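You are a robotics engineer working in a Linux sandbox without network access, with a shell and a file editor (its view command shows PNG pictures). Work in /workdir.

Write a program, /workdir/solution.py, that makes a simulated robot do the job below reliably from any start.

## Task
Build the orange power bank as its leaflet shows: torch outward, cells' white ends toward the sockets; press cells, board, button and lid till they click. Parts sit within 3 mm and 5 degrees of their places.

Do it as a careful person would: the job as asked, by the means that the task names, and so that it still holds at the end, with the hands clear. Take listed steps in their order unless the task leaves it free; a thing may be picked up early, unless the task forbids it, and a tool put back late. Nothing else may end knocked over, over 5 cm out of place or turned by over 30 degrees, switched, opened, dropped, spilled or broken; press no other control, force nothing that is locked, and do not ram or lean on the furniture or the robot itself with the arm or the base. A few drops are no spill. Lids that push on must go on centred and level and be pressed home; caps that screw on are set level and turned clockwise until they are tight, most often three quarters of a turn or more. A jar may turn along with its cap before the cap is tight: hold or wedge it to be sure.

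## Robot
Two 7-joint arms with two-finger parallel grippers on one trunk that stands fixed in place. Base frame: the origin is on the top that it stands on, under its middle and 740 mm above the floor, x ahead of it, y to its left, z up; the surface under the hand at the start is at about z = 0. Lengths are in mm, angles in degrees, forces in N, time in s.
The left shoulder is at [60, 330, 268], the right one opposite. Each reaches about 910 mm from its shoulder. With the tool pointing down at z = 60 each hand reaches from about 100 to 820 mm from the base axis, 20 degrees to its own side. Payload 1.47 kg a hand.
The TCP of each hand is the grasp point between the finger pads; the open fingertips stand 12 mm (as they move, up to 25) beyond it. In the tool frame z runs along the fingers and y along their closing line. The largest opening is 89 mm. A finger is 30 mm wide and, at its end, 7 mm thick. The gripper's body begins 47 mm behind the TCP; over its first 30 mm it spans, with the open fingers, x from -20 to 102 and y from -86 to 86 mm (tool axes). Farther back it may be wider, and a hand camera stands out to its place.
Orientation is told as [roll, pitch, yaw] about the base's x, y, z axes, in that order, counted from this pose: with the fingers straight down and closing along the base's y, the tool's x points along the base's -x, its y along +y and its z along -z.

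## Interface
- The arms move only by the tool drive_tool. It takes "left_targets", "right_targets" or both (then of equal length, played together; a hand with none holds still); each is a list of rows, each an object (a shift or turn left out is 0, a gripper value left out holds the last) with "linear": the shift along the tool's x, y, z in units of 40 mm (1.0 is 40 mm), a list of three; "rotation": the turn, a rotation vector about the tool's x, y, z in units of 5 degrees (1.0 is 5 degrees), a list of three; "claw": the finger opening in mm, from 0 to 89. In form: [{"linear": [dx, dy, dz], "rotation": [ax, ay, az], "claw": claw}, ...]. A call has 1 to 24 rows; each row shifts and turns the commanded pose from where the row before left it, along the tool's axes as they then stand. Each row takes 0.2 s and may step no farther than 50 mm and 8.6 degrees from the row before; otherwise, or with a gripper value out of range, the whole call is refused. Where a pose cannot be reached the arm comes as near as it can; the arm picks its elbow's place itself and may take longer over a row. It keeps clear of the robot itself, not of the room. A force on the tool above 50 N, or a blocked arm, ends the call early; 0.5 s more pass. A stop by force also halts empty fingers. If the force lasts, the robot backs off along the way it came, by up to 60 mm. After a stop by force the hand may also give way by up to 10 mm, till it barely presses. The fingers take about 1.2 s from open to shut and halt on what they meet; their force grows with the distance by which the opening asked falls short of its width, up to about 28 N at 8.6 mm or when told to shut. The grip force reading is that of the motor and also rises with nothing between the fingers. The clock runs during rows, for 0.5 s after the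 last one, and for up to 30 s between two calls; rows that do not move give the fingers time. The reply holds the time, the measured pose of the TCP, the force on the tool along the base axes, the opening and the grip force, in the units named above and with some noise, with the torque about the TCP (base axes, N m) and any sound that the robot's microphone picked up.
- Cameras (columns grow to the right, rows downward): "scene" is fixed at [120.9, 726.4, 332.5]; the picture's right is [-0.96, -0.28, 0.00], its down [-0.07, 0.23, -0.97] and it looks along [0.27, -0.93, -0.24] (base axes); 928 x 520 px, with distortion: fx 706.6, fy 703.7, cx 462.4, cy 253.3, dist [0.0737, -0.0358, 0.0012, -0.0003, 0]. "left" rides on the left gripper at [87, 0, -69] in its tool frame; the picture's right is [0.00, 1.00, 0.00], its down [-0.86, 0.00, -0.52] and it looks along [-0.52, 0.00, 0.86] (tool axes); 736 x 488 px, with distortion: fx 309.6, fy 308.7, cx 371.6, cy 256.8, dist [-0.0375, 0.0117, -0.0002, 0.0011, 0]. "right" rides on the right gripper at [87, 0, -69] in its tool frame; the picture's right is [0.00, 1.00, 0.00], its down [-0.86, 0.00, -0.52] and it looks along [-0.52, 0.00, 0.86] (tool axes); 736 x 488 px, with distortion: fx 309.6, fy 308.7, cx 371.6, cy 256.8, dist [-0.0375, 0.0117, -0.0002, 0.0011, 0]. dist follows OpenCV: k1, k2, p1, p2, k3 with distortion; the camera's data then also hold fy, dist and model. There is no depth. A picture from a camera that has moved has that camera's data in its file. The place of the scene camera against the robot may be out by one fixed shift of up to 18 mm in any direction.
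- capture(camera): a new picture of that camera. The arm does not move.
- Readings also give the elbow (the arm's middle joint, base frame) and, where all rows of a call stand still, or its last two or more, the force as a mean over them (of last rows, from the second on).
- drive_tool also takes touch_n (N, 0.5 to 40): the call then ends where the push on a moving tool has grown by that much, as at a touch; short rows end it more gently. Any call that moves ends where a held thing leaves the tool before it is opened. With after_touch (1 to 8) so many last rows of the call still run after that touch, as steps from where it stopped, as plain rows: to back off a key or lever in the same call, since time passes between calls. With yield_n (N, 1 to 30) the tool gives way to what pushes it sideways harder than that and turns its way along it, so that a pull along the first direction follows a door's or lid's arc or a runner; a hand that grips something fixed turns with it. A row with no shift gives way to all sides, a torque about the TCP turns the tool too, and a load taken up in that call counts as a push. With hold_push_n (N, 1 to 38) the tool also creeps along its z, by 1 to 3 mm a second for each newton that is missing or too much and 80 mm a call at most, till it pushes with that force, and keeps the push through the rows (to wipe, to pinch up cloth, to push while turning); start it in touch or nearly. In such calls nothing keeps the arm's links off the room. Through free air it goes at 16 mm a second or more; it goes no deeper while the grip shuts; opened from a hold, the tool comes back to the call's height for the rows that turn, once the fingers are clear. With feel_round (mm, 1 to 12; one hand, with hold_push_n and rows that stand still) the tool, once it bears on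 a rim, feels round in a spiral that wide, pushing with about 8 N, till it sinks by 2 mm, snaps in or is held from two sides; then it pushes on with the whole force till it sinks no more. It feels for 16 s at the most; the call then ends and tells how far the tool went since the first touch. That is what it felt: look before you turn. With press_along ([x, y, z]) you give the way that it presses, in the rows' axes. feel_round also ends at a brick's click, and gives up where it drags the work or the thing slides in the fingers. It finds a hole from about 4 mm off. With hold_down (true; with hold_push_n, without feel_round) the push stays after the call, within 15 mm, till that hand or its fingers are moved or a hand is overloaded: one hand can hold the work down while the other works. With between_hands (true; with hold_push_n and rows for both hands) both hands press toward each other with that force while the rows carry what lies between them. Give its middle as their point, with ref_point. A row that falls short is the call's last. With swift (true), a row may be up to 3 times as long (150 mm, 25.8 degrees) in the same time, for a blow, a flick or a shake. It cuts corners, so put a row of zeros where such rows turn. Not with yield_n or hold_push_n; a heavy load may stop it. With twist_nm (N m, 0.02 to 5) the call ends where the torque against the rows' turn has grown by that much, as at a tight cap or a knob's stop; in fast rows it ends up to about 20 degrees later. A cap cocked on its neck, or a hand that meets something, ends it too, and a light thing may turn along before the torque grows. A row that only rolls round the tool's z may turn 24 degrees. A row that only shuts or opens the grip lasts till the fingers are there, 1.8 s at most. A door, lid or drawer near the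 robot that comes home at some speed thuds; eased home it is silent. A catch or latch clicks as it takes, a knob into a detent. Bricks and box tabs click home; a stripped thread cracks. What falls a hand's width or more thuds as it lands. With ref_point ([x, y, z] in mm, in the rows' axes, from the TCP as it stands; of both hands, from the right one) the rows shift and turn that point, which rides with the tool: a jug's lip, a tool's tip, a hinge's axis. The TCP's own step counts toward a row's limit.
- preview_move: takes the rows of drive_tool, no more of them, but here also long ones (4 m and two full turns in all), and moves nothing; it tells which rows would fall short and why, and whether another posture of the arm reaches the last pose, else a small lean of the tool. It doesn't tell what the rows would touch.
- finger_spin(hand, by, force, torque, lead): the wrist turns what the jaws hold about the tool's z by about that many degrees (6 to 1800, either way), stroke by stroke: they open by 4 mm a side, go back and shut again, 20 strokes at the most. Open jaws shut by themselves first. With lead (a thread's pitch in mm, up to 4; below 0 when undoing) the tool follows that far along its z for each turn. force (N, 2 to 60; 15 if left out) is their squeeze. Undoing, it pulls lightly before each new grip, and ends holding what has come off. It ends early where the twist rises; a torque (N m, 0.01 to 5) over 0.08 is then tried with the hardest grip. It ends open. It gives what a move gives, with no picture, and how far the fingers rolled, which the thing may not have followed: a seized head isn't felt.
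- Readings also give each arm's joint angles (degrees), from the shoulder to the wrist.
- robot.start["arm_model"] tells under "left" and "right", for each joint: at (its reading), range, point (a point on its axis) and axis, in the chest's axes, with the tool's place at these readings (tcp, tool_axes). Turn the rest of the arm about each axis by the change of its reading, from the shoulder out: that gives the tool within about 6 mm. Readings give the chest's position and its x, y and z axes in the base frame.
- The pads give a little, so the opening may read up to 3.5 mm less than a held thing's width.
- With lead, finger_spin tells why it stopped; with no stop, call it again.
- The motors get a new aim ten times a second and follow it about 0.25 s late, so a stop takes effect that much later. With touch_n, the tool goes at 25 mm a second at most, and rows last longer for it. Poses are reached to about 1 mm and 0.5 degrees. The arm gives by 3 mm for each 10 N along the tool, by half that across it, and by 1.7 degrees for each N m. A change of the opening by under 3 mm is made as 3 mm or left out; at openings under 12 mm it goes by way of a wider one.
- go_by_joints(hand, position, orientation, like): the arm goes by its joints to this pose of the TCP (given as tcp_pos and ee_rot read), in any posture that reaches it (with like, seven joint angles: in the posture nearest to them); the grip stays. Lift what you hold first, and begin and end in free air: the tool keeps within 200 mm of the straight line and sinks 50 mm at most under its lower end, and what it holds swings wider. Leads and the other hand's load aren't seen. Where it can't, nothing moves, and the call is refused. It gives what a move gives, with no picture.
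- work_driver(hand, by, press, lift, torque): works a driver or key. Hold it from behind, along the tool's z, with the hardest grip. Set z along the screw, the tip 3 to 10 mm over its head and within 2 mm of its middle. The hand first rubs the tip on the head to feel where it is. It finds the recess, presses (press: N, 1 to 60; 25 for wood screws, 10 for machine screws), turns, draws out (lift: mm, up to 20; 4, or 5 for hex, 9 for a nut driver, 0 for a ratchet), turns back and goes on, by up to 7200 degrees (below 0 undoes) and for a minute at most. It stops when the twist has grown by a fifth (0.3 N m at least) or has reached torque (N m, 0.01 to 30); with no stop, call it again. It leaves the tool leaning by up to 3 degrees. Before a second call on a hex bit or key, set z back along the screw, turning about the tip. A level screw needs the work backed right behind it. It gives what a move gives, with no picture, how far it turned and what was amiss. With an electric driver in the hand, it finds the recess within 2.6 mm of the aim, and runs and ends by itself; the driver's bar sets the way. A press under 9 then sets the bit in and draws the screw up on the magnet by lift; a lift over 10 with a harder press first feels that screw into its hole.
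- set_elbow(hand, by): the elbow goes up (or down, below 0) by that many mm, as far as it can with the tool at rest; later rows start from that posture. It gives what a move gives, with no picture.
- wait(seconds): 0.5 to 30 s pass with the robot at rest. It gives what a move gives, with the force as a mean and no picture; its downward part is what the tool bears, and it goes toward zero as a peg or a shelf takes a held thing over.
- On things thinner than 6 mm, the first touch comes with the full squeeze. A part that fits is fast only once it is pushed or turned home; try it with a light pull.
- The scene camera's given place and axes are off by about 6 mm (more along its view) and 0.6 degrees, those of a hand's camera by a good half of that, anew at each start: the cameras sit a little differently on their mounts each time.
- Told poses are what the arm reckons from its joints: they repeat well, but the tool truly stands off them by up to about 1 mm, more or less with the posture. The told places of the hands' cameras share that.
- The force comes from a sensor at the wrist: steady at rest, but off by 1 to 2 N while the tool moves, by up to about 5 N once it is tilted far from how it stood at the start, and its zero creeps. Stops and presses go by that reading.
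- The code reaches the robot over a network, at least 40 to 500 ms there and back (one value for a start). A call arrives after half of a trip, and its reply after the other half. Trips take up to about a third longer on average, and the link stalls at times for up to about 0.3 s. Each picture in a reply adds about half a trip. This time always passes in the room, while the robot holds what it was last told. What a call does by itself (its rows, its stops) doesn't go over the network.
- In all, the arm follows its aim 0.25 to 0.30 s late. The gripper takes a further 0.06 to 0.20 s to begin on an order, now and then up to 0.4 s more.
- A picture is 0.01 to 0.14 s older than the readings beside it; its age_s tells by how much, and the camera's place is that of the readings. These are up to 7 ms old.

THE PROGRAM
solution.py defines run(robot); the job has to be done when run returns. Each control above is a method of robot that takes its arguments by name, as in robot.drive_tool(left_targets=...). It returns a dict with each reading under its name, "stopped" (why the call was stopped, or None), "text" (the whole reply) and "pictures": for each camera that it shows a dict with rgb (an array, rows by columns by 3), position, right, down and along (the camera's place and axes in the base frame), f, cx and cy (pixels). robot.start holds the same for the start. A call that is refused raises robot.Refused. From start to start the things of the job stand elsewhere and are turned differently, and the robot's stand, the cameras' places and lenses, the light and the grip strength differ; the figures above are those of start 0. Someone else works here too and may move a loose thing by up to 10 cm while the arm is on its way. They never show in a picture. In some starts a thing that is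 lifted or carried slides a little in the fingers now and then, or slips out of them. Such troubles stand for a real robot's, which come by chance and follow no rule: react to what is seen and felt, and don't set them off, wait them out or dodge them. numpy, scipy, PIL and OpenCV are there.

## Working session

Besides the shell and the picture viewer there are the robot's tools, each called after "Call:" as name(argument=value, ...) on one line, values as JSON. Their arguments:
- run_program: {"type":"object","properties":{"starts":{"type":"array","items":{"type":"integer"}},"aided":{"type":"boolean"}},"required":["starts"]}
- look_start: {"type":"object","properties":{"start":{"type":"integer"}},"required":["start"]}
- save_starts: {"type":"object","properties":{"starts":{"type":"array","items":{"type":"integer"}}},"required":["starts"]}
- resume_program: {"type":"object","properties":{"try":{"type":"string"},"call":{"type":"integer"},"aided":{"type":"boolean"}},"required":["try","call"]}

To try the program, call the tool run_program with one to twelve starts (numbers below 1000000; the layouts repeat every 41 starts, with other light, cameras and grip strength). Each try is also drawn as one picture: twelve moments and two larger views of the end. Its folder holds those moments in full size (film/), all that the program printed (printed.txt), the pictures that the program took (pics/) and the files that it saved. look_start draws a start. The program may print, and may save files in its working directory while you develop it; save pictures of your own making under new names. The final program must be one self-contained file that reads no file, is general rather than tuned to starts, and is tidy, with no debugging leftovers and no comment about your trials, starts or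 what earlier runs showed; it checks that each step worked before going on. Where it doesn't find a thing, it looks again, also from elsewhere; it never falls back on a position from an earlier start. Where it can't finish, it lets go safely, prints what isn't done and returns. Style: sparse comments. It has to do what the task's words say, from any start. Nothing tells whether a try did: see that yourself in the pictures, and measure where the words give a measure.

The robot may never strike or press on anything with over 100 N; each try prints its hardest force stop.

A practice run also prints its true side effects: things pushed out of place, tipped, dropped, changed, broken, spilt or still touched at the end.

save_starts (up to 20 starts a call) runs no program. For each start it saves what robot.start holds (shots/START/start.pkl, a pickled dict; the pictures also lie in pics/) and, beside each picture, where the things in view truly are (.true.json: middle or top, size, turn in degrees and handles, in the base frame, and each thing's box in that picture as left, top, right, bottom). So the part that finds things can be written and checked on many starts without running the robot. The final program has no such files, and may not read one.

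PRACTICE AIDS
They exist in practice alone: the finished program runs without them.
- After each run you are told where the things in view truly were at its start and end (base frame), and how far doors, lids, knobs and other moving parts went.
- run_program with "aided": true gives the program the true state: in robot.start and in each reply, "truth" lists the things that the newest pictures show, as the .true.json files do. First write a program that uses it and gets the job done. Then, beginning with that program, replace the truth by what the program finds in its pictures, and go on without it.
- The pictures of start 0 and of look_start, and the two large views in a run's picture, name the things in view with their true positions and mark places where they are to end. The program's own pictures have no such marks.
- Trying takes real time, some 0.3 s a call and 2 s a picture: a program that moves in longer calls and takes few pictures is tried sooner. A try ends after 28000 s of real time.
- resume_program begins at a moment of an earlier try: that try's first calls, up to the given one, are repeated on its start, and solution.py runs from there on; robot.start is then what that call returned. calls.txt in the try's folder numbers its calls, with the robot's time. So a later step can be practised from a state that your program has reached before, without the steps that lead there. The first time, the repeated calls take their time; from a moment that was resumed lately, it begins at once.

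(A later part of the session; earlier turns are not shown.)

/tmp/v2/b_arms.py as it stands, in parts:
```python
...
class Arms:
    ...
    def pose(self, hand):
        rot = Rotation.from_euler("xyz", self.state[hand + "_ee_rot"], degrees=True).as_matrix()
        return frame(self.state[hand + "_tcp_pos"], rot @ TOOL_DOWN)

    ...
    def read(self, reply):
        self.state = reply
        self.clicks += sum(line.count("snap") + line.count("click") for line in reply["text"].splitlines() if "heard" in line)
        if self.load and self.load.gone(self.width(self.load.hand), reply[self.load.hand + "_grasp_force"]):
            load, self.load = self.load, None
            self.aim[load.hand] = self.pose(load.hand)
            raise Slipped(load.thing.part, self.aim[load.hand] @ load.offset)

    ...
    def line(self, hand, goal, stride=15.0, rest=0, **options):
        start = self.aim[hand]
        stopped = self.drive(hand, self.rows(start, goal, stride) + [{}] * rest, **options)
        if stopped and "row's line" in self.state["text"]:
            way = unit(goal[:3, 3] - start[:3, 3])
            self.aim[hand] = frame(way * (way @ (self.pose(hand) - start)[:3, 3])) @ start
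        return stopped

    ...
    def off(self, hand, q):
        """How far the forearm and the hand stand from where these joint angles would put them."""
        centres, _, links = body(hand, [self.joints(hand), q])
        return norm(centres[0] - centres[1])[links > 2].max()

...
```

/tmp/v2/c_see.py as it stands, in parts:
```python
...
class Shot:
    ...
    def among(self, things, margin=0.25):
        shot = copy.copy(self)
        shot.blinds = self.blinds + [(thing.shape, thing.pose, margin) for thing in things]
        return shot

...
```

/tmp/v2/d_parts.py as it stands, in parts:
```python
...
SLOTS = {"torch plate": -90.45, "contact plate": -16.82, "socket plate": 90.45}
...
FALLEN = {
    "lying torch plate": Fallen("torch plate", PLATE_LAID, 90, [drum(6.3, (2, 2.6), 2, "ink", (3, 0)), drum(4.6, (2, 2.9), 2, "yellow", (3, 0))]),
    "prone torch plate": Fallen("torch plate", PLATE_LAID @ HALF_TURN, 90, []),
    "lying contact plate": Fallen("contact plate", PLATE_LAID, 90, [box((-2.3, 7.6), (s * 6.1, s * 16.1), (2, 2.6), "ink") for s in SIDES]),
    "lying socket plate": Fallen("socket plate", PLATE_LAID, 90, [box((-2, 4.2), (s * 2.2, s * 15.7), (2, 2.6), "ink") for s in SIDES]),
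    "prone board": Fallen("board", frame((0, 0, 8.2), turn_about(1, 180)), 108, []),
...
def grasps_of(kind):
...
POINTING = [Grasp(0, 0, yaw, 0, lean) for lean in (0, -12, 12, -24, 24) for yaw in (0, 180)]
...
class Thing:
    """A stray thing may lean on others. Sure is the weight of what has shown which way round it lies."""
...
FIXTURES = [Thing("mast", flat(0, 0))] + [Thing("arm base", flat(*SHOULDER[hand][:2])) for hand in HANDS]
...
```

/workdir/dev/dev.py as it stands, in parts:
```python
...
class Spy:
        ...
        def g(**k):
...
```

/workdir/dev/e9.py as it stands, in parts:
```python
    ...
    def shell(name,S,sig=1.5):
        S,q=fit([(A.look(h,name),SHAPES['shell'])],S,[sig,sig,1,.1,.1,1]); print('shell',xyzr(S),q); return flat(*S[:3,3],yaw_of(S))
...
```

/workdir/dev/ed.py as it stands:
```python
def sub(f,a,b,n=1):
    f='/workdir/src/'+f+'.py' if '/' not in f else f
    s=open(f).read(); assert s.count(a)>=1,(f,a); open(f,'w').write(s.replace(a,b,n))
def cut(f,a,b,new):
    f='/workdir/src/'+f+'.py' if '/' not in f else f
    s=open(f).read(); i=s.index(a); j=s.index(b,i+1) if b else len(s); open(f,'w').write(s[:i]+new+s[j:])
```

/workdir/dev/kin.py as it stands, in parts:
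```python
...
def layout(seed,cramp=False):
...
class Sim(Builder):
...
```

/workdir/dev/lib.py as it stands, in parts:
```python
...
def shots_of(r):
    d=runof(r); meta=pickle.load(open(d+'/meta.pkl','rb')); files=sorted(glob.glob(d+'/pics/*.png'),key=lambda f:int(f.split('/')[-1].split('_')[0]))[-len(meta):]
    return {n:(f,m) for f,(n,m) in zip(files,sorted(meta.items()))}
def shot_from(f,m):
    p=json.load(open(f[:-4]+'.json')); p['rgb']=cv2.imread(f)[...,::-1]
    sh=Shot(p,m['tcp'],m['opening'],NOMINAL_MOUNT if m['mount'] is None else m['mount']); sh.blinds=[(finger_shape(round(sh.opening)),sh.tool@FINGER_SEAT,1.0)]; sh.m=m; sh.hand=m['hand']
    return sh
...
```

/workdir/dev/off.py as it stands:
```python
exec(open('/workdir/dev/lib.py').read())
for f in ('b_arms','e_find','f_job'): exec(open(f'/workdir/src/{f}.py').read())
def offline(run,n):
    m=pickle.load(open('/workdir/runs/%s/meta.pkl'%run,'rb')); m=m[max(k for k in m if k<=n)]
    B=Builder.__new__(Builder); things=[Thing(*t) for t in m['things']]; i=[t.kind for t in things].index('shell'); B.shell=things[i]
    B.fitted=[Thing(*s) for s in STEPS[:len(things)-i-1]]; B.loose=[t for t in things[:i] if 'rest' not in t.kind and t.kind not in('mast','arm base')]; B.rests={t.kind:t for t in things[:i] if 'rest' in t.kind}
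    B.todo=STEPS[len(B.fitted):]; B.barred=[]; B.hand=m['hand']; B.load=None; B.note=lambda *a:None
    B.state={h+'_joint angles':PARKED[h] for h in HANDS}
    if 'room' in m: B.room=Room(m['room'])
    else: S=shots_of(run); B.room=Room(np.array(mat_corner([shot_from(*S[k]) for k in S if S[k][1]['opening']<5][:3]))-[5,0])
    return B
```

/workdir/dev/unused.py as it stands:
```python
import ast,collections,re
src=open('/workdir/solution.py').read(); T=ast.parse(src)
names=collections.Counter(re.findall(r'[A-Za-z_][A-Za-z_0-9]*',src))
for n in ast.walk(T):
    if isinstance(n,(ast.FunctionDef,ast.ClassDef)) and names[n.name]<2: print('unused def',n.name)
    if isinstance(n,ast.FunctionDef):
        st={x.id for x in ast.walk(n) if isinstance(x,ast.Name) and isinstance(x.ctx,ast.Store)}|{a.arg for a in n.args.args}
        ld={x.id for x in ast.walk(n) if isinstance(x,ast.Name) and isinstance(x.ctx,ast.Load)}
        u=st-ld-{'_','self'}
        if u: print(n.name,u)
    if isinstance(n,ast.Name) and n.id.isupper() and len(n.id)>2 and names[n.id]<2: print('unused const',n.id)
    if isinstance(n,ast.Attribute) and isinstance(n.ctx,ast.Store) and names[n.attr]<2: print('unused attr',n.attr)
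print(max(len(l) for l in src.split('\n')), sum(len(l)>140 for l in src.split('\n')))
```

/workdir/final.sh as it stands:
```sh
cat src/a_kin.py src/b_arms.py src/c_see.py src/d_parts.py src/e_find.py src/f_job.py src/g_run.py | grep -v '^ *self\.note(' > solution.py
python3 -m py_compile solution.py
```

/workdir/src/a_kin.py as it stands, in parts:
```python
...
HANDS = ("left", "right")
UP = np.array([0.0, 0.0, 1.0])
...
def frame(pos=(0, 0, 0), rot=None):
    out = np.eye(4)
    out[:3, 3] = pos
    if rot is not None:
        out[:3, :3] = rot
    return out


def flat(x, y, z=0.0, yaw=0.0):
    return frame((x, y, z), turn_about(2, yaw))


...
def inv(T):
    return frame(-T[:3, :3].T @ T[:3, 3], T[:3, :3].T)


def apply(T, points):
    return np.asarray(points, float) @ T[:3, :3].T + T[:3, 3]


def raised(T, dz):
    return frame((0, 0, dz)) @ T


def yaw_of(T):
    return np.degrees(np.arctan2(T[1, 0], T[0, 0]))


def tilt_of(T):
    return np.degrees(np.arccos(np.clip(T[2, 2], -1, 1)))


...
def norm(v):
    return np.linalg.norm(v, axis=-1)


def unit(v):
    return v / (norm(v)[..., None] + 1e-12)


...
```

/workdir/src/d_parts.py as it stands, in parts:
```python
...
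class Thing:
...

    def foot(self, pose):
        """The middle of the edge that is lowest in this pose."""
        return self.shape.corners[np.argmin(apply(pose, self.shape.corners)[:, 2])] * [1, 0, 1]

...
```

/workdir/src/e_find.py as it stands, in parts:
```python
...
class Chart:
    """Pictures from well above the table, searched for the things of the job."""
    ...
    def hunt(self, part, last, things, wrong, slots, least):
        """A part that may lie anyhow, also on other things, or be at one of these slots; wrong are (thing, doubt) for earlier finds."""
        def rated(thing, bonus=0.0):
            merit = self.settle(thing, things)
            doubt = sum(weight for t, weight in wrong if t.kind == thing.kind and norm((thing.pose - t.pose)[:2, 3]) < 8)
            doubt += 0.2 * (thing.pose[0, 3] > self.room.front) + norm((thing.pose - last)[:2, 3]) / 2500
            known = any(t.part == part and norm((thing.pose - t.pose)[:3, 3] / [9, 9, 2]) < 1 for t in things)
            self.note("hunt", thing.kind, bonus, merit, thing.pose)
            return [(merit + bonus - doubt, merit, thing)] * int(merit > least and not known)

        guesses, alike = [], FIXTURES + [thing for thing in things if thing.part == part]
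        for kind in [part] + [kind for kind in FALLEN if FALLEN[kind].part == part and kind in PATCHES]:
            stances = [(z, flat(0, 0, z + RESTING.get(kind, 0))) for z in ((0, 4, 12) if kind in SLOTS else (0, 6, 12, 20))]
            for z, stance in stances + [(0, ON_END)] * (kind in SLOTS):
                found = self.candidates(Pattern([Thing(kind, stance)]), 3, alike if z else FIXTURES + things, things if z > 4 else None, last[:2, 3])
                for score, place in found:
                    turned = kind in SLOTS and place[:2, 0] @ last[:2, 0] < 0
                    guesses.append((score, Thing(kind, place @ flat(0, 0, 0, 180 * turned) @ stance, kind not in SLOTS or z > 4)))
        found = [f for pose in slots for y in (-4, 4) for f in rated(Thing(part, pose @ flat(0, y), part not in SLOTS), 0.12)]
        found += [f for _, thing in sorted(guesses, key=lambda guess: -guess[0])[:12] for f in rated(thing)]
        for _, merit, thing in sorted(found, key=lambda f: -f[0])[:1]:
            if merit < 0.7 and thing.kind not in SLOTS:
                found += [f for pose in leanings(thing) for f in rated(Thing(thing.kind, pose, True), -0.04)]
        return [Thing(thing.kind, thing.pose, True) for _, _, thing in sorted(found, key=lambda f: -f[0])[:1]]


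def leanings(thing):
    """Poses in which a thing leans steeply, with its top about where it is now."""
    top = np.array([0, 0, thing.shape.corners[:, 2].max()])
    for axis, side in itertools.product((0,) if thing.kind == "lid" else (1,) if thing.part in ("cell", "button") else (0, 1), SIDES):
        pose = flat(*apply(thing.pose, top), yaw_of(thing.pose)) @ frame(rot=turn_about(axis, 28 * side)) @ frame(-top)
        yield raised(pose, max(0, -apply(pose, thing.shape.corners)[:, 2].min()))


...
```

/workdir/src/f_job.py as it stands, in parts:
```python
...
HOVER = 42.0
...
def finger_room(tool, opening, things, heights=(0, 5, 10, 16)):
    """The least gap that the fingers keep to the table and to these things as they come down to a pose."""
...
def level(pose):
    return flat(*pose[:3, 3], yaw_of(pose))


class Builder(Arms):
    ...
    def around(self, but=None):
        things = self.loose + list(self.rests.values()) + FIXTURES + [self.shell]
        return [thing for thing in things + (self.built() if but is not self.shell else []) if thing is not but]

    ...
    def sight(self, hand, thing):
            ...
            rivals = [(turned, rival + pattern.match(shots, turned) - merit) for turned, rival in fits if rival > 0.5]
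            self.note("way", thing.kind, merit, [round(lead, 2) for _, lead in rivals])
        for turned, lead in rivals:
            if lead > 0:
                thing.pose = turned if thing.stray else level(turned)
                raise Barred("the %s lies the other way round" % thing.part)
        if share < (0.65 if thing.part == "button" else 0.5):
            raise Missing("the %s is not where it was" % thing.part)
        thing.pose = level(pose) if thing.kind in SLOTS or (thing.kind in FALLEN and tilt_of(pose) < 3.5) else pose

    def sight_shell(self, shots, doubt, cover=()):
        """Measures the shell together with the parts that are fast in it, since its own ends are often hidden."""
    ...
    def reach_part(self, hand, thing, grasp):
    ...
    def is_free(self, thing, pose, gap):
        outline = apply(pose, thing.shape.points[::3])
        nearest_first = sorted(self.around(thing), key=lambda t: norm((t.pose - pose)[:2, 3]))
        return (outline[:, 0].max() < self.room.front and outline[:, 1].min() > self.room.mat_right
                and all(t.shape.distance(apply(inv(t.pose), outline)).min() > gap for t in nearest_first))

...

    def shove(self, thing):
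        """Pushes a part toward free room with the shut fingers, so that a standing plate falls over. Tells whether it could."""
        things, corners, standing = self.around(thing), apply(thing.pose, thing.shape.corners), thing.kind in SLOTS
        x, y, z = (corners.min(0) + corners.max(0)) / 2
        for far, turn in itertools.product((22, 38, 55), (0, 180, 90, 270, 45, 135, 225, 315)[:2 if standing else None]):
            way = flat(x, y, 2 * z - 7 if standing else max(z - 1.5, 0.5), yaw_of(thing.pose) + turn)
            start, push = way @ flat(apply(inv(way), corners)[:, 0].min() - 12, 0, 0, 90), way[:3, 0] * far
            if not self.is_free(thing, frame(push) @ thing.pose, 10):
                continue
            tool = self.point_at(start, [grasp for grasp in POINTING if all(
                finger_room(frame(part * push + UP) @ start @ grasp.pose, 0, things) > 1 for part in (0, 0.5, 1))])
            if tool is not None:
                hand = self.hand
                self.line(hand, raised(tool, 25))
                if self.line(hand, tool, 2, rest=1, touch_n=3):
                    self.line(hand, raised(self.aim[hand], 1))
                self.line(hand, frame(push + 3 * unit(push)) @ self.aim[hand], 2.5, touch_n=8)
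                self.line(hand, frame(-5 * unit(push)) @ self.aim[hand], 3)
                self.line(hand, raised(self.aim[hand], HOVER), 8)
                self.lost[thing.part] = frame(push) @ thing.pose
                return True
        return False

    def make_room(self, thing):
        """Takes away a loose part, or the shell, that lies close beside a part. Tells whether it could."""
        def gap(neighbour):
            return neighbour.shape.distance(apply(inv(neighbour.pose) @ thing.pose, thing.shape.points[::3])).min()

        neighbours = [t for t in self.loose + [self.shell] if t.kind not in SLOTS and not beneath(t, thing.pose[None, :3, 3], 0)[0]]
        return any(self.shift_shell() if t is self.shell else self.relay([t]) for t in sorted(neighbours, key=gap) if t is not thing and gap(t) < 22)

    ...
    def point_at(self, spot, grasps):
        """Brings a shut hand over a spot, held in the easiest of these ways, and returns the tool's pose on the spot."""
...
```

View /tmp/a.png

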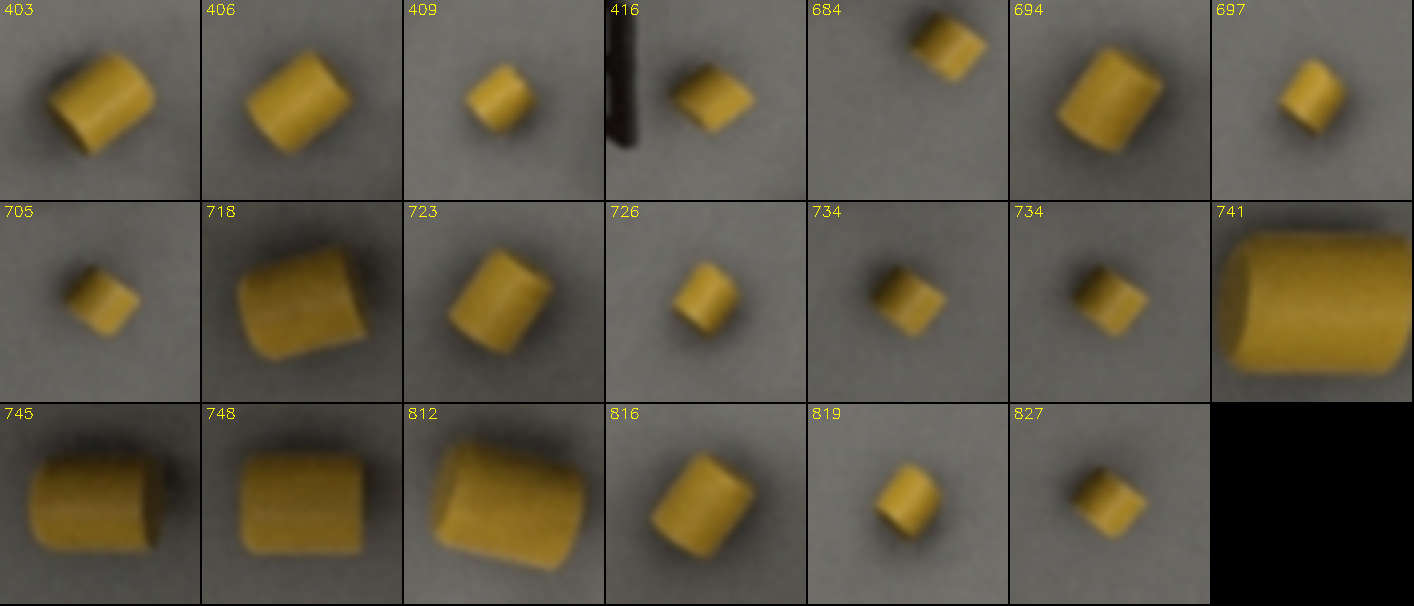

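```bash
cd /workdir; python3 - <<'E'
exec(open('/workdir/dev/ed.py').read())
sub('d_parts','''    def foot(self, pose):''','''    def grounded(self, pose):
        """A measured pose, kept from sinking into the table. The button is too small to show a slight tilt there."""
        low = apply(pose, self.shape.corners)[:, 2].min()
        if self.part == "button" and low < 2 and tilt_of(pose) < 12:
            return flat(*pose[:2, 3], 0, yaw_of(pose))
        return raised(pose, max(0, -low))

    def foot(self, pose):''')
sub('e_find','''                found += [f for pose in leanings(thing) for f in rated(Thing(thing.kind, pose, True), -0.04)]
        return [Thing(thing.kind, thing.pose, True) for''','''                found += [f for pose in leanings(thing) for f in rated(Thing(thing.kind, pose, True), -0.04)]
            for yaw in range(0, 180, 30) if part == "button" else ():
                found += rated(Thing("lying button", flat(*thing.grounded(thing.pose)[:3, 3], yaw), True))
        return [Thing(thing.kind, thing.grounded(thing.pose), True) for''')
sub('f_job','''        thing.pose = level(pose) if thing.kind in SLOTS or (thing.kind in FALLEN and tilt_of(pose) < 3.5) else pose
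''','''        pose = level(pose) if thing.kind in SLOTS or (thing.kind in FALLEN and tilt_of(pose) < 3.5) else pose
        thing.pose = thing.grounded(pose) if thing.stray else pose
''')
cut('f_job','''    def shove(self, thing):''','''    def make_room(self, thing):''','''    def cramp(self, point):
        """How near a point of the table is to the robot, the leaflet or the wall."""
        return (sum(max(0, 210 - norm(point[:2] - t.pose[:2, 3])) for t in FIXTURES) + max(0, 150 - point[0])
                + max(0, point[0] + 70 - self.room.front) + max(0, self.room.mat_right + 70 - point[1]))

    def pushes(self, thing):
        """Pairs of the shut fingers' spot behind a part and a push from there toward free room, best first."""
        corners, standing, options = apply(thing.pose, thing.shape.corners), thing.kind in SLOTS, []
        x, y, z = middle = (corners.min(0) + corners.max(0)) / 2
        for far, turn in itertools.product((22, 38, 55), range(0, 360, 180 if standing else 45)):
            way = flat(x, y, 2 * z - 7 if standing else max(z - 1.5, 0.5), yaw_of(thing.pose) + turn)
            back, push = apply(inv(way), corners)[:, 0].min(), way[:3, 0] * far
            loss = self.cramp(middle + push) - self.cramp(middle)
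            if (standing or loss < 12) and self.is_free(thing, frame(push) @ thing.pose, 10):
                cost = loss + far * (2 if standing else 0.5) + 4 * (turn % 180 > 0) + 4 * (turn % 90 > 0)
                options += [(cost, way @ flat(back - 12, 0, 0, 90), push), (cost + 25, way @ flat(back - 22, 0), push + 4 * unit(push))]
        return [option[1:] for option in sorted(options, key=lambda option: option[0])]

    def shove(self, thing):
        """Pushes a part with the shut fingers, so that a standing plate falls over. Tells whether it could."""
        things = self.around(thing)
        for start, push in self.pushes(thing):
            tool = self.point_at(start, [grasp for grasp in POINTING if all(
                finger_room(frame(part * push + UP) @ start @ grasp.pose, 0, things) > 1 for part in (0, 0.5, 1))])
            if tool is not None:
                hand = self.hand
                self.line(hand, raised(tool, 25))
                if self.line(hand, tool, 2, rest=1, touch_n=3):
                    self.line(hand, raised(self.aim[hand], 1))
                self.line(hand, frame(push + 3 * unit(push)) @ self.aim[hand], 2.5, touch_n=8)
                self.line(hand, frame(-5 * unit(push)) @ self.aim[hand], 3)
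                self.line(hand, raised(self.aim[hand], HOVER), 8)
                self.lost[thing.part] = frame(push) @ thing.pose
                return True
        return False

''')
E
cat > dev/t_b.py <<'E'
exec(open('/workdir/dev/off.py').read())
run='074_start179'; S=shots_of(run); Chart.note=lambda s,*a:None
for n,c,truth in ((416,5,(141,-248,129)),(500,5,(155,-264,133)),(705,4,(97,-216,144)),(734,4,(97,-216,144)),(827,4,(82,-204,143)),(855,4,(82,-204,143))):
    B=offline(run,n); B.lost={'button':flat(*truth[:2])}; B.misread=[]; B.loose=[t for t in B.loose if 'button' not in t.kind]
    shots=[shot_from(*S[k]).among(FIXTURES,2.0) for k in [k for k in S if k<=n][-c:]]
    t=time.time(); th=Chart(shots,B.room).hunt('button',B.lost['button'],B.around(),[],[],.25)[0]; B.loose.append(th)
    best=min((B.reach_part(h,th,g).cost+g.price,h,g.price) for g in grasps_of(th.kind) for h in HANDS)
    print(n,th.kind,th.pose[:3,3],round(yaw_of(th.pose)),truth,round(time.time()-t),best,[(p[:2].round()) for s,p in B.pushes(th)[:3]])
E
python3 dev/t_b.py
```

```text
416 lying button [ 141.53 -249.15    0.  ] 129 (141, -248, 129) 7 (np.float64(83.15540995358792), 'left', 47.04) [array([17., 14.]), array([38., -4.]), array([22., -2.])]
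500 lying button [ 155.3  -264.47    0.  ] 135 (155, -264, 133) 7 (np.float64(85.38294414490315), 'left', 47.04) [array([27., 27.]), array([16., 16.]), array([38.,  0.])]
705 lying button [  96.95 -216.97    0.  ] 145 (97, -216, 144) 7 (np.float64(81.23852002715476), 'left', 17.759999999999998) [array([13., 18.]), array([ 45., -31.]), array([ 31., -22.])]
734 lying button [  97.09 -216.96    0.  ] 145 (97, -216, 144) 7 (np.float64(81.2071502543537), 'left', 17.759999999999998) [array([13., 18.]), array([ 45., -31.]), array([ 31., -22.])]
827 lying button [  82.24 -205.02    0.  ] 144 (82, -204, 143) 8 (np.float64(60.44193452285685), 'left', 17.759999999999998) [array([23., 31.]), array([13., 18.]), array([22.,  3.])]
855 lying button [  82.16 -204.85    0.  ] 144 (82, -204, 143) 7 (np.float64(60.79712288745669), 'left', 17.759999999999998) [array([22., 31.]), array([13., 18.]), array([22.,  3.])]
```

```bash
cd /workdir; cat > dev/t_shove.py <<'E'
__name__='x'
exec(open('/workdir/dev/kin.py').read())
for seed,kind,p in ((1,'lying button',(141,-248,0,130)),(2,'torch plate',(200,-200,0,30)),(3,'lying contact plate',(120,-235,0,10)),(2,'cell',(95,60,9.25,80)),(3,'pad',(490,-400,0,40))):
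    room,things=layout(seed); B=Sim(room,things); th=Thing(kind,flat(*p),True); B.loose=[t for t in B.loose if norm((t.pose-th.pose)[:2,3])>60]+[th]
    t=time.process_time(); ok=B.shove(th); print(kind,ok,ok and (B.lost[th.part]-th.pose)[:2,3],B.hand,round(time.process_time()-t))
E
python3 dev/t_shove.py; sh final.sh; python3 dev/unused.py; wc solution.py
```

```text
lying button False False left 0
torch plate True [47.6 27.5] left 1
lying contact plate True [-9.6 54.2] left 0
cell True [54.2 -9.6] right 1
pad False False left 0
unused def run
150 11
  2208  15095 117142 solution.py
```

```bash
cd /workdir; cat > dev/t_shove.py <<'E'
__name__='x'
exec(open('/workdir/dev/kin.py').read())
for seed,kind,p in ((1,'lying button',(141,-248,0,130)),(1,'lying button',(135,-290,0,70)),(1,'lying contact plate',(150,-330,0,70)),(3,'pad',(490,-390,0,40)),(3,'cell',(495,-100,9.25,90)),(3,'cell',(300,-440,9.25,0)),(3,'cell',(85,-20,9.25,90))):
    room,things=layout(seed); B=Sim(room,things); th=Thing(kind,flat(*p),True); B.loose=[th]; B.rests={}; B.shell.pose=flat(330,50)
    t=time.process_time(); n=len(B.pushes(th)); pick=min(B.reach_part(h,th,g).cost for g in grasps_of(kind) for h in HANDS); ok=B.shove(th); print(kind,p,'pick',round(pick,0),n,ok,ok and (B.lost[th.part]-th.pose)[:2,3],B.hand,round(time.process_time()-t))
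E
python3 dev/t_shove.py
```

```text
lying button (141, -248, 0, 130) pick 35.0 26 True [ 4.8 54.8] left 1
lying button (135, -290, 0, 70) pick 126.0 30 True [ 16.1 -34.4] left 0
lying contact plate (150, -330, 0, 70) pick 84.0 24 True [18.8 51.7] right 1
pad (490, -390, 0, 40) pick inf 0 False False left 0
cell (495, -100, 9.25, 90) pick inf 2 False False left 6
cell (300, -440, 9.25, 0) pick 33.0 8 True [ 0. 59.] right 4
cell (85, -20, 9.25, 90) pick 55.0 30 True [38.9 38.9] left 3
```

Call:
run_program(starts=[25,26,27,28], aided=false)

```text
start 25: the program ran to its end; ended at 1395 s after 804 calls; force stops 1, the hardest at 50 N; side effects: none; picture: runs/075_start25/film.png
truly, at the start (base frame, mm): orange bank shell middle [272.0, -65.0, 6.0], turned -11.0 degrees; white torch plate middle [205.0, -229.0, 15.0], turned -94.0 degrees; blue contact plate middle [202.0, -267.0, 15.0], turned -94.0 degrees; black socket plate middle [199.0, -305.0, 15.0], turned -94.0 degrees; grey foam pad middle [414.0, -303.0, 15.0], turned -93.0 degrees; grey foam pad middle [476.0, -306.0, 15.0], turned -93.0 degrees; green battery cell middle [161.0, 68.0, 9.0], turned -179.0 degrees; green battery cell middle [201.0, 36.0, 9.0], turned -92.0 degrees; green battery cell middle [415.0, 138.0, 9.0], turned -134.0 degrees; green battery cell middle [302.0, -198.0, 9.0], turned 7.0 degrees; red power board middle [332.0, -316.0, 17.0], turned -90.0 degrees; yellow push button middle [458.0, -403.0, 7.0], turned 23.0 degrees; orange bank lid middle [452.0, -98.0, 7.0], turned -101.0 degrees; leaflet middle [618.0, -102.0, 133.0], turned -88.0 degrees; white cell rest middle [305.0, 45.0, 3.0], turned -90.0 degrees; power board rest middle [332.0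, -316.0, 7.0], turned -90.0 degrees
truly, at the end (base frame, mm): orange bank shell middle [270.0, -75.0, 6.0], turned -8.0 degrees; white torch plate middle [181.0, -63.0, 14.0], turned -8.0 degrees; blue contact plate middle [253.0, -73.0, 14.0], turned 172.0 degrees; black socket plate middle [360.0, -88.0, 14.0], turned -8.0 degrees; green battery cell middle [288.0, -89.0, 12.0], turned -8.0 degrees; green battery cell middle [216.0, -79.0, 12.0], turned -8.0 degrees; green battery cell middle [291.0, -67.0, 12.0], turned -8.0 degrees; green battery cell middle [219.0, -57.0, 12.0], turned -8.0 degrees; red power board middle [341.0, -85.0, 14.0], turned -7.0 degrees; yellow push button middle [333.0, -84.0, 21.0], turned -94.0 degrees; orange bank lid middle [270.0, -75.0, 20.0], turned -8.0 degrees; purple back cover middle [325.0, 450.0, 35.0], turned -90.0 degrees; leaflet middle [619.0, 450.0, 133.0], turned -90.0 degrees; clamped phone middle [329.0, 450.0, 19.0], turned -90.0 degrees; red scrap tray middle [380.0, 605.0, 10.0], turned -90.0 degrees; port board rest middle [265.0, 585.0, 7.0], turned -90.0 degrees
The power bank is built.

start 26: the program ran to its end; ended at 1031 s after 648 calls; force stops 0; side effects: none; picture: runs/075_start26/film.png
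truly, at the start (base frame, mm): orange bank shell middle [390.0, -413.0, 6.0], turned -174.0 degrees; white torch plate middle [174.0, -235.0, 15.0], turned -71.0 degrees; blue contact plate middle [187.0, -271.0, 15.0], turned -71.0 degrees; black socket plate middle [200.0, -307.0, 15.0], turned -71.0 degrees; grey foam pad middle [414.0, -298.0, 15.0], turned -83.0 degrees; grey foam pad middle [475.0, -290.0, 15.0], turned -83.0 degrees; green battery cell middle [340.0, 127.0, 9.0], turned 142.0 degrees; green battery cell middle [214.0, -74.0, 9.0], turned -58.0 degrees; green battery cell middle [277.0, -247.0, 9.0], turned 103.0 degrees; green battery cell middle [354.0, -54.0, 9.0], turned 61.0 degrees; red power board middle [342.0, -284.0, 17.0], turned -84.0 degrees; yellow push button middle [303.0, -342.0, 7.0], turned -61.0 degrees; orange bank lid middle [388.0, -133.0, 7.0], turned 1.0 degrees; leaflet middle [621.0, -154.0, 133.0], turned -89.0 degrees; power board rest middle [342.0, -283.0, 7.0], turned -84.0 degrees; grey plate rest middle [187.0, -271.0, 5.0], turned -71.0 degrees
truly, at the end (base frame, mm): orange bank shell middle [388.0, -372.0, 6.0], turned -172.0 degrees; white torch plate middle [478.0, -360.0, 14.0], turned -172.0 degrees; blue contact plate middle [405.0, -370.0, 14.0], turned -173.0 degrees; black socket plate middle [299.0, -384.0, 14.0], turned -172.0 degrees; grey foam pad middle [440.0, -366.0, 23.0], turned 8.0 degrees; grey foam pad middle [367.0, -375.0, 23.0], turned -172.0 degrees; green battery cell middle [443.0, -376.0, 12.0], turned -172.0 degrees; green battery cell middle [371.0, -386.0, 12.0], turned -173.0 degrees; green battery cell middle [368.0, -364.0, 12.0], turned -172.0 degrees; green battery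 cell middle [440.0, -354.0, 12.0], turned -172.0 degrees; red power board middle [318.0, -382.0, 14.0], turned -172.0 degrees; yellow push button middle [326.0, -380.0, 21.0], turned 46.0 degrees; orange bank lid middle [388.0, -372.0, 20.0], turned -172.0 degrees; purple back cover middle [325.0, 450.0, 35.0], turned -90.0 degrees; leaflet middle [619.0, 450.0, 133.0], turned -90.0 degrees; clamped phone middle [329.0, 450.0, 19.0], turned -90.0 degrees
The power bank is built.

start 27: the program ran to its end; ended at 841 s after 566 calls; force stops 0; side effects: none; picture: runs/075_start27/film.png
truly, at the start (base frame, mm): orange bank shell middle [341.0, -143.0, 6.0], turned -89.0 degrees; white torch plate middle [255.0, -269.0, 15.0], turned -86.0 degrees; blue contact plate middle [257.0, -307.0, 15.0], turned -86.0 degrees; black socket plate middle [260.0, -345.0, 15.0], turned -86.0 degrees; grey foam pad middle [419.0, -269.0, 15.0], turned -104.0 degrees; grey foam pad middle [479.0, -284.0, 15.0], turned -104.0 degrees; green battery cell middle [174.0, 22.0, 9.0], turned 94.0 degrees; green battery cell middle [419.0, -102.0, 9.0], turned 27.0 degrees; green battery cell middle [111.0, 28.0, 9.0], turned -160.0 degrees; green battery cell middle [467.0, 33.0, 9.0], turned -147.0 degrees; red power board middle [330.0, -292.0, 17.0], turned -92.0 degrees; yellow push button middle [504.0, -383.0, 7.0], turned 81.0 degrees; orange bank lid middle [145.0, -188.0, 7.0], turned 98.0 degrees; white cell rest middle [305.0, 45.0, 3.0], turned -90.0 degrees; leaflet middle [624.0, -155.0, 133.0], turned -90.0 degrees; power board rest middle [330.0, -291.0, 7.0], turned -92.0 degrees
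truly, at the end (base frame, mm): orange bank shell middle [334.0, -141.0, 6.0], turned -90.0 degrees; white torch plate middle [334.0, -50.0, 14.0], turned -90.0 degrees; red power board middle [335.0, -212.0, 14.0], turned -89.0 degrees; yellow push button middle [334.0, -204.0, 21.0], turned 162.0 degrees; orange bank lid middle [334.0, -141.0, 20.0], turned -90.0 degrees; purple back cover middle [325.0, 450.0, 35.0], turned -90.0 degrees; leaflet middle [619.0, 450.0, 133.0], turned -90.0 degrees; clamped phone middle [329.0, 450.0, 19.0], turned -90.0 degrees; red scrap tray middle [380.0, 605.0, 10.0], turned -90.0 degrees
The power bank is built.

start 28: the program ran to its end; ended at 848 s after 587 calls; force stops 0; side effects: none; picture: runs/075_start28/film.png
truly, at the start (base frame, mm): orange bank shell middle [346.0, -112.0, 6.0], turned -81.0 degrees; white torch plate middle [132.0, -137.0, 15.0], turned -82.0 degrees; blue contact plate middle [137.0, -175.0, 15.0], turned -82.0 degrees; black socket plate middle [142.0, -212.0, 15.0], turned -82.0 degrees; grey foam pad middle [416.0, -308.0, 15.0], turned -90.0 degrees; grey foam pad middle [478.0, -308.0, 15.0], turned -90.0 degrees; green battery cell middle [274.0, -224.0, 9.0], turned 77.0 degrees; green battery cell middle [430.0, 69.0, 9.0], turned -76.0 degrees; green battery cell middle [140.0, 33.0, 9.0], turned -79.0 degrees; green battery cell middle [202.0, -72.0, 9.0], turned -132.0 degrees; red power board middle [334.0, -282.0, 17.0], turned -91.0 degrees; yellow push button middle [278.0, -107.0, 7.0], turned -167.0 degrees; orange bank lid middle [433.0, -110.0, 7.0], turned -95.0 degrees; leaflet middle [619.0, -130.0, 133.0], turned -90.0 degrees; power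 board rest middle [334.0, -281.0, 7.0], turned -91.0 degrees; foam pad rest middle [447.0, -308.0, 7.0], turned -90.0 degrees
truly, at the end (base frame, mm): orange bank shell middle [356.0, -112.0, 6.0], turned -82.0 degrees; white torch plate middle [343.0, -22.0, 14.0], turned -82.0 degrees; blue contact plate middle [354.0, -95.0, 14.0], turned -82.0 degrees; black socket plate middle [369.0, -201.0, 14.0], turned -82.0 degrees; grey foam pad middle [348.0, -57.0, 23.0], turned 98.0 degrees; green battery cell middle [360.0, -57.0, 12.0], turned -82.0 degrees; green battery cell middle [348.0, -132.0, 12.0], turned -82.0 degrees; green battery cell middle [370.0, -129.0, 12.0], turned -82.0 degrees; green battery cell middle [338.0, -60.0, 12.0], turned -82.0 degrees; red power board middle [366.0, -182.0, 14.0], turned -81.0 degrees; yellow push button middle [365.0, -174.0, 21.0], turned 151.0 degrees; orange bank lid middle [356.0, -112.0, 20.0], turned -82.0 degrees; purple back cover middle [325.0, 450.0, 35.0], turned -90.0 degrees; leaflet middle [619.0, 450.0, 133.0], turned -90.0 degrees; clamped phone middle [329.0, 450.0, 19.0], turned -90.0 degrees; red scrap tray middle [380.0, 605.0, 10.0], turned -90.0 degrees
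The power bank is built.
```

```bash
cd /workdir; ls runs/075_start25 runs/075_start25/pics | head -30; head -c 1500 runs/075_start25/calls.txt; grep -n -i -E "stop|left the tool|force" runs/075_start25/calls.txt | cut -c1-220 | head -40
```

```text
runs/075_start25:
calls.txt
film
film.png
pics
printed.txt
solution.py

runs/075_start25/pics:
000_left.json
000_left.png
000_right.json
000_right.png
000_scene.json
000_scene.png
002_left.json
002_left.png
004_right.json
004_right.png
012_left.json
012_left.png
016_left.json
016_left.png
019_left.json
019_left.png
023_left.json
023_left.png
028_left.json
028_left.png
033_left.json
1 1.1 s wait
2 1.4 s capture
3 2.7 s wait
4 2.9 s capture
5 7.2 s go_by_joints
6 9.2 s go_by_joints
7 11.2 s go_by_joints
8 13.3 s go_by_joints
9 14.5 s wait
10 14.8 s capture
11 17.6 s drive_tool
12 18.8 s wait
13 19.0 s capture
14 21.5 s drive_tool
15 22.7 s wait
16 22.9 s capture
17 24.9 s drive_tool
18 26.1 s wait
19 26.4 s capture
20 29.6 s go_by_joints
21 32.6 s go_by_joints
22 33.8 s wait
23 34.0 s capture
24 37.4 s go_by_joints
25 38.4 s go_by_joints
26 39.6 s wait
27 39.8 s capture
28 63.3 s drive_tool
29 65.8 s go_by_joints
30 66.0 s preview_move
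31 67.3 s go_by_joints
32 68.5 s wait
33 68.7 s capture
34 70.1 s go_by_joints
35 71.5 s go_by_joints
36 72.7 s wait
37 72.8 s capture
38 74.1 s go_by_joints
39 75.4 s wait
40 75.6 s capture
41 76.9 s drive_tool
42 79.5 s drive_tool
43 81.4 s drive_tool
44 83.2 s drive_tool
45 84.3 s drive_tool
46 86.8 s go_by_joints
47 87.0 s preview_move
48 87.9 s drive_tool
49 89.2 s wait
50 89.5 s capture
51 91.3 s drive_tool
52 92.5 s wait
53 92.7 s capture
54 94.2 s drive_tool
55 97.8 s drive_tool
56 99.0 s wait
57 99.2 s capture
58 100.4 s drive_tool
59 101.9 s drive_tool
60 103.5 s drive_tool
61 104.6 s drive_tool
62 106.3 s drive_tool
63 107.5 s wait
64 107.7 s capture
65 110.0 s drive_tool
66 112.5 s go_by_joints
67 112.7 s preview_move
68 114.1 s go_by_joints
69 115.3 s wait
70 115.5 s capture
71 116.9 s go_by_joints
72 118.2 s go_by_joints
73 119.4 s wait
74 119.6 s capture
75 120.9 s go_by_joints
76 122.1 s wait
77 122.3 s capt
```

View /workdir/runs/075_start25/film.png

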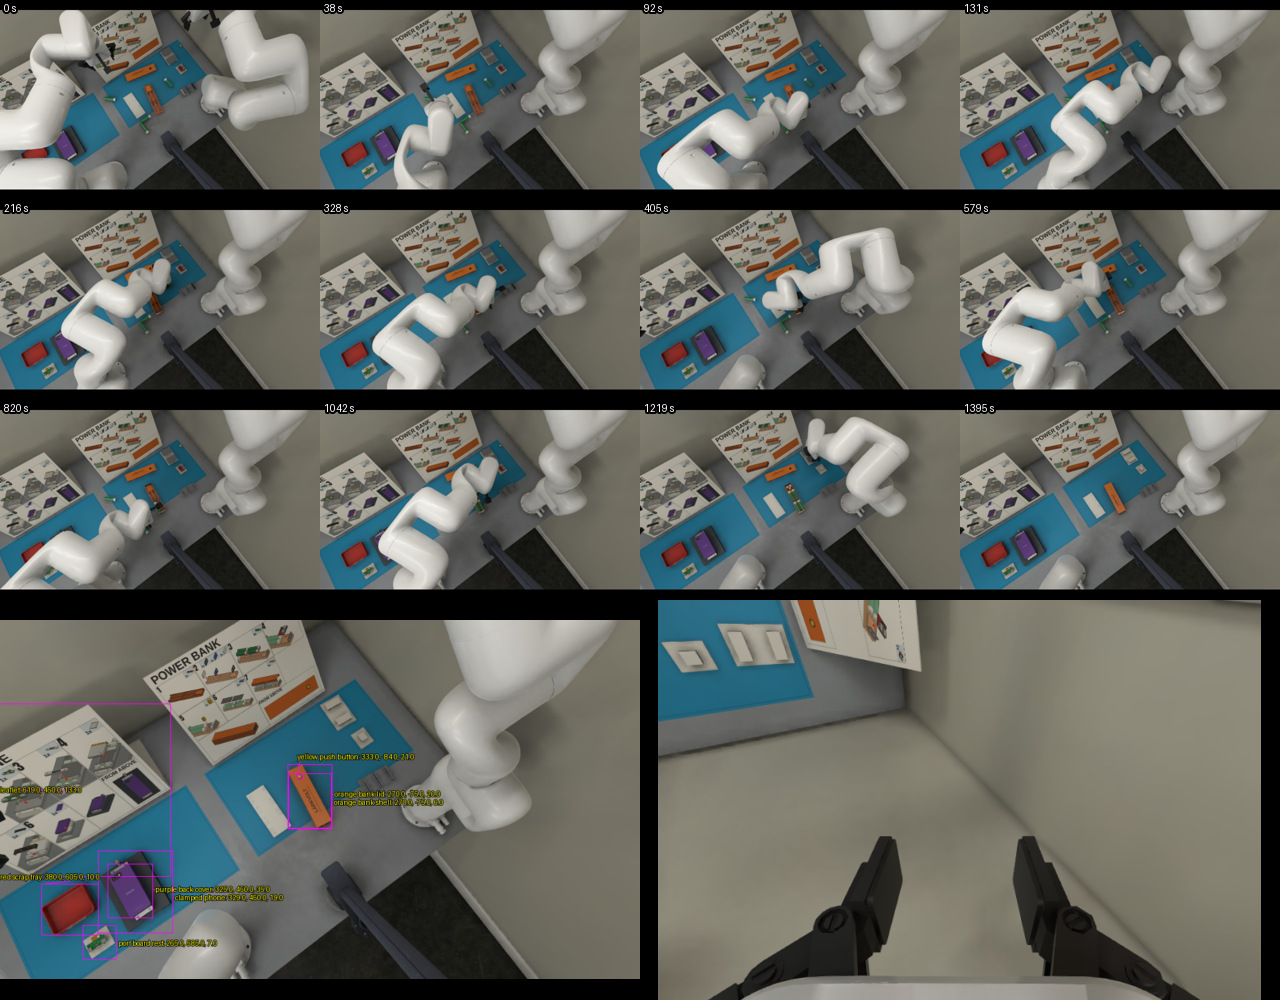

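```bash
cd /workdir; cat > dev/sheet.py <<'E'
import sys,glob,cv2,numpy as np
run,a,b=sys.argv[1],int(sys.argv[2]),int(sys.argv[3]); sc=float(sys.argv[4]) if len(sys.argv)>4 else .35
fs=[f for f in sorted(glob.glob('/workdir/runs/%s/pics/*.png'%run),key=lambda f:int(f.split('/')[-1].split('_')[0])) if a<=int(f.split('/')[-1].split('_')[0])<=b and 'scene' not in f]
ims=[]
for f in fs:
    im=cv2.resize(cv2.imread(f),None,fx=sc,fy=sc,interpolation=cv2.INTER_AREA); cv2.putText(im,f.split('/')[-1][:-4],(3,13),0,.45,(0,255,255)); ims.append(im)
n=1560//ims[0].shape[1]; ims+=[0*ims[0]]*(-len(ims)%n)
cv2.imwrite('/tmp/a.png',np.vstack([np.hstack(ims[i:i+n]) for i in range(0,len(ims),n)]))
E
python3 dev/sheet.py 075_start25 66 290
```

```text
(no output)
```

View /tmp/a.png

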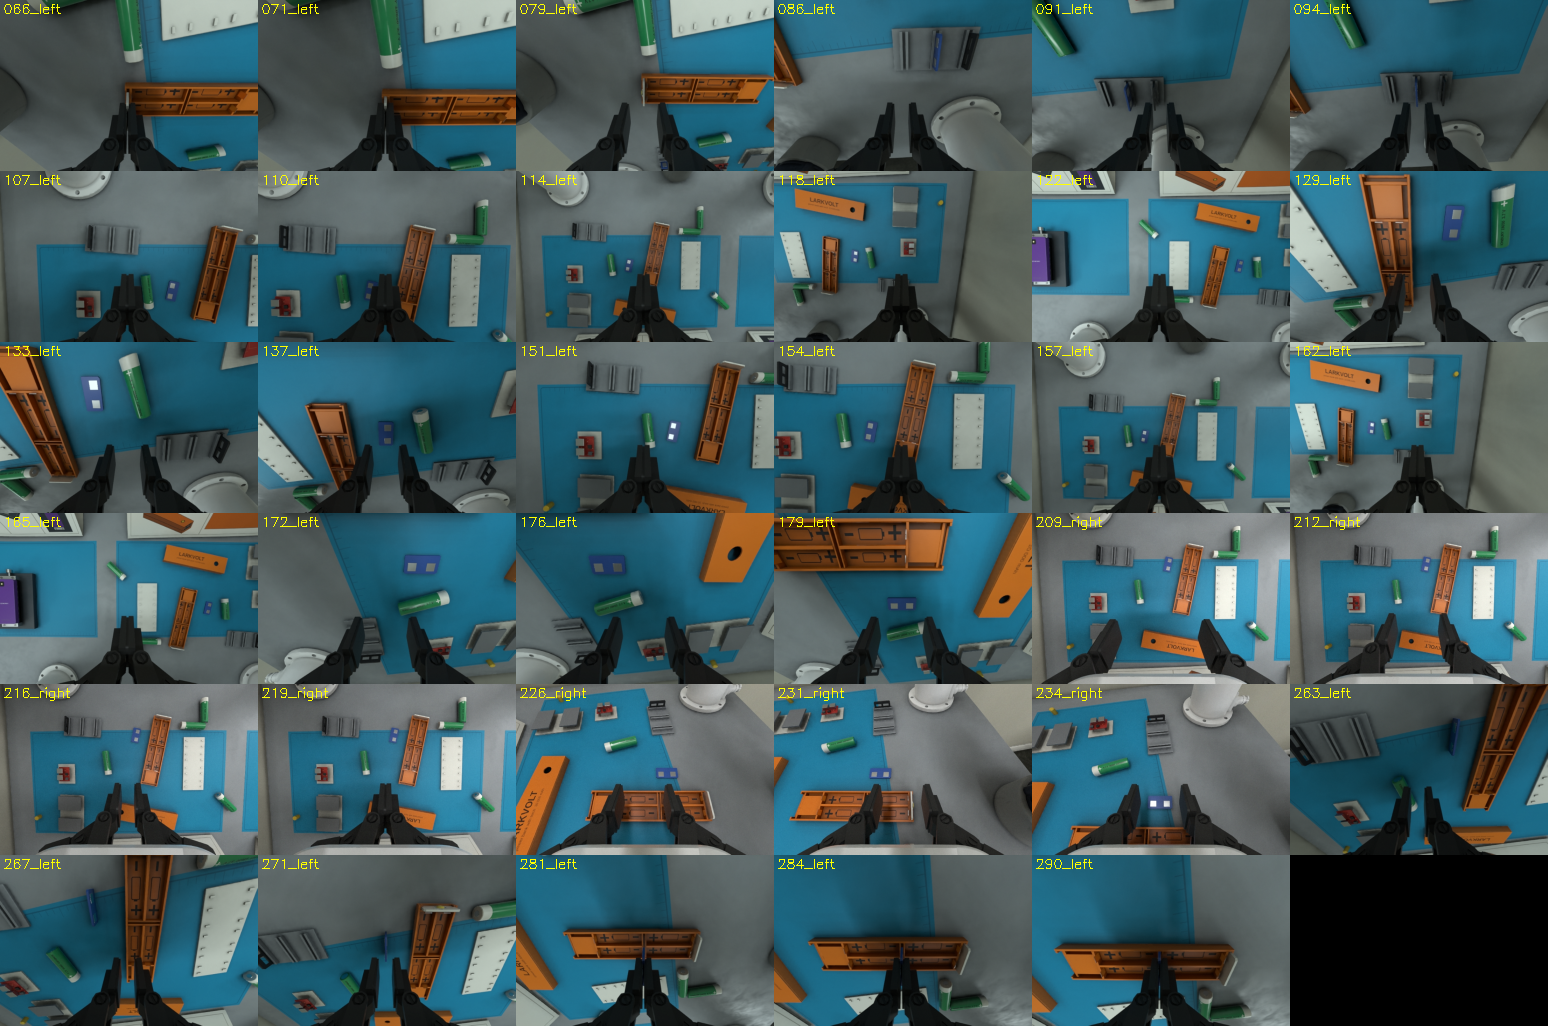

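```bash
cd /workdir; python3 - <<'E'
import cv2,numpy as np,glob
ims=[]
def crop(n,c,r=45,s=4):
    f=glob.glob('/workdir/runs/075_start25/pics/%03d_*.png'%n)[0]; im=cv2.imread(f); x,y=c
    im=cv2.getRectSubPix(im,(2*r,2*r),(float(x),float(y))); im=(255*(im/255)**.7).astype('u1'); im=cv2.resize(im,None,fx=s,fy=s,interpolation=cv2.INTER_CUBIC); cv2.putText(im,str(n),(3,14),0,.5,(0,255,255)); ims.append(im)
k=1/.35
for n,(x,y) in ((86,(936-774,48)),(91,(1128-1032,95)),(94,(1388-1290,90)),(172,(421-258,565-513)),(263,(1455-1290,735-684)),(267,(92,905-855)),(271,(385-258,945-855)),(133,(94,393-342))): crop(n,(x*k,y*k),48)
cv2.imwrite('/tmp/a.png',np.vstack([np.hstack(ims[:4]),np.hstack(ims[4:])]))
E
```

```text
(no output)
```

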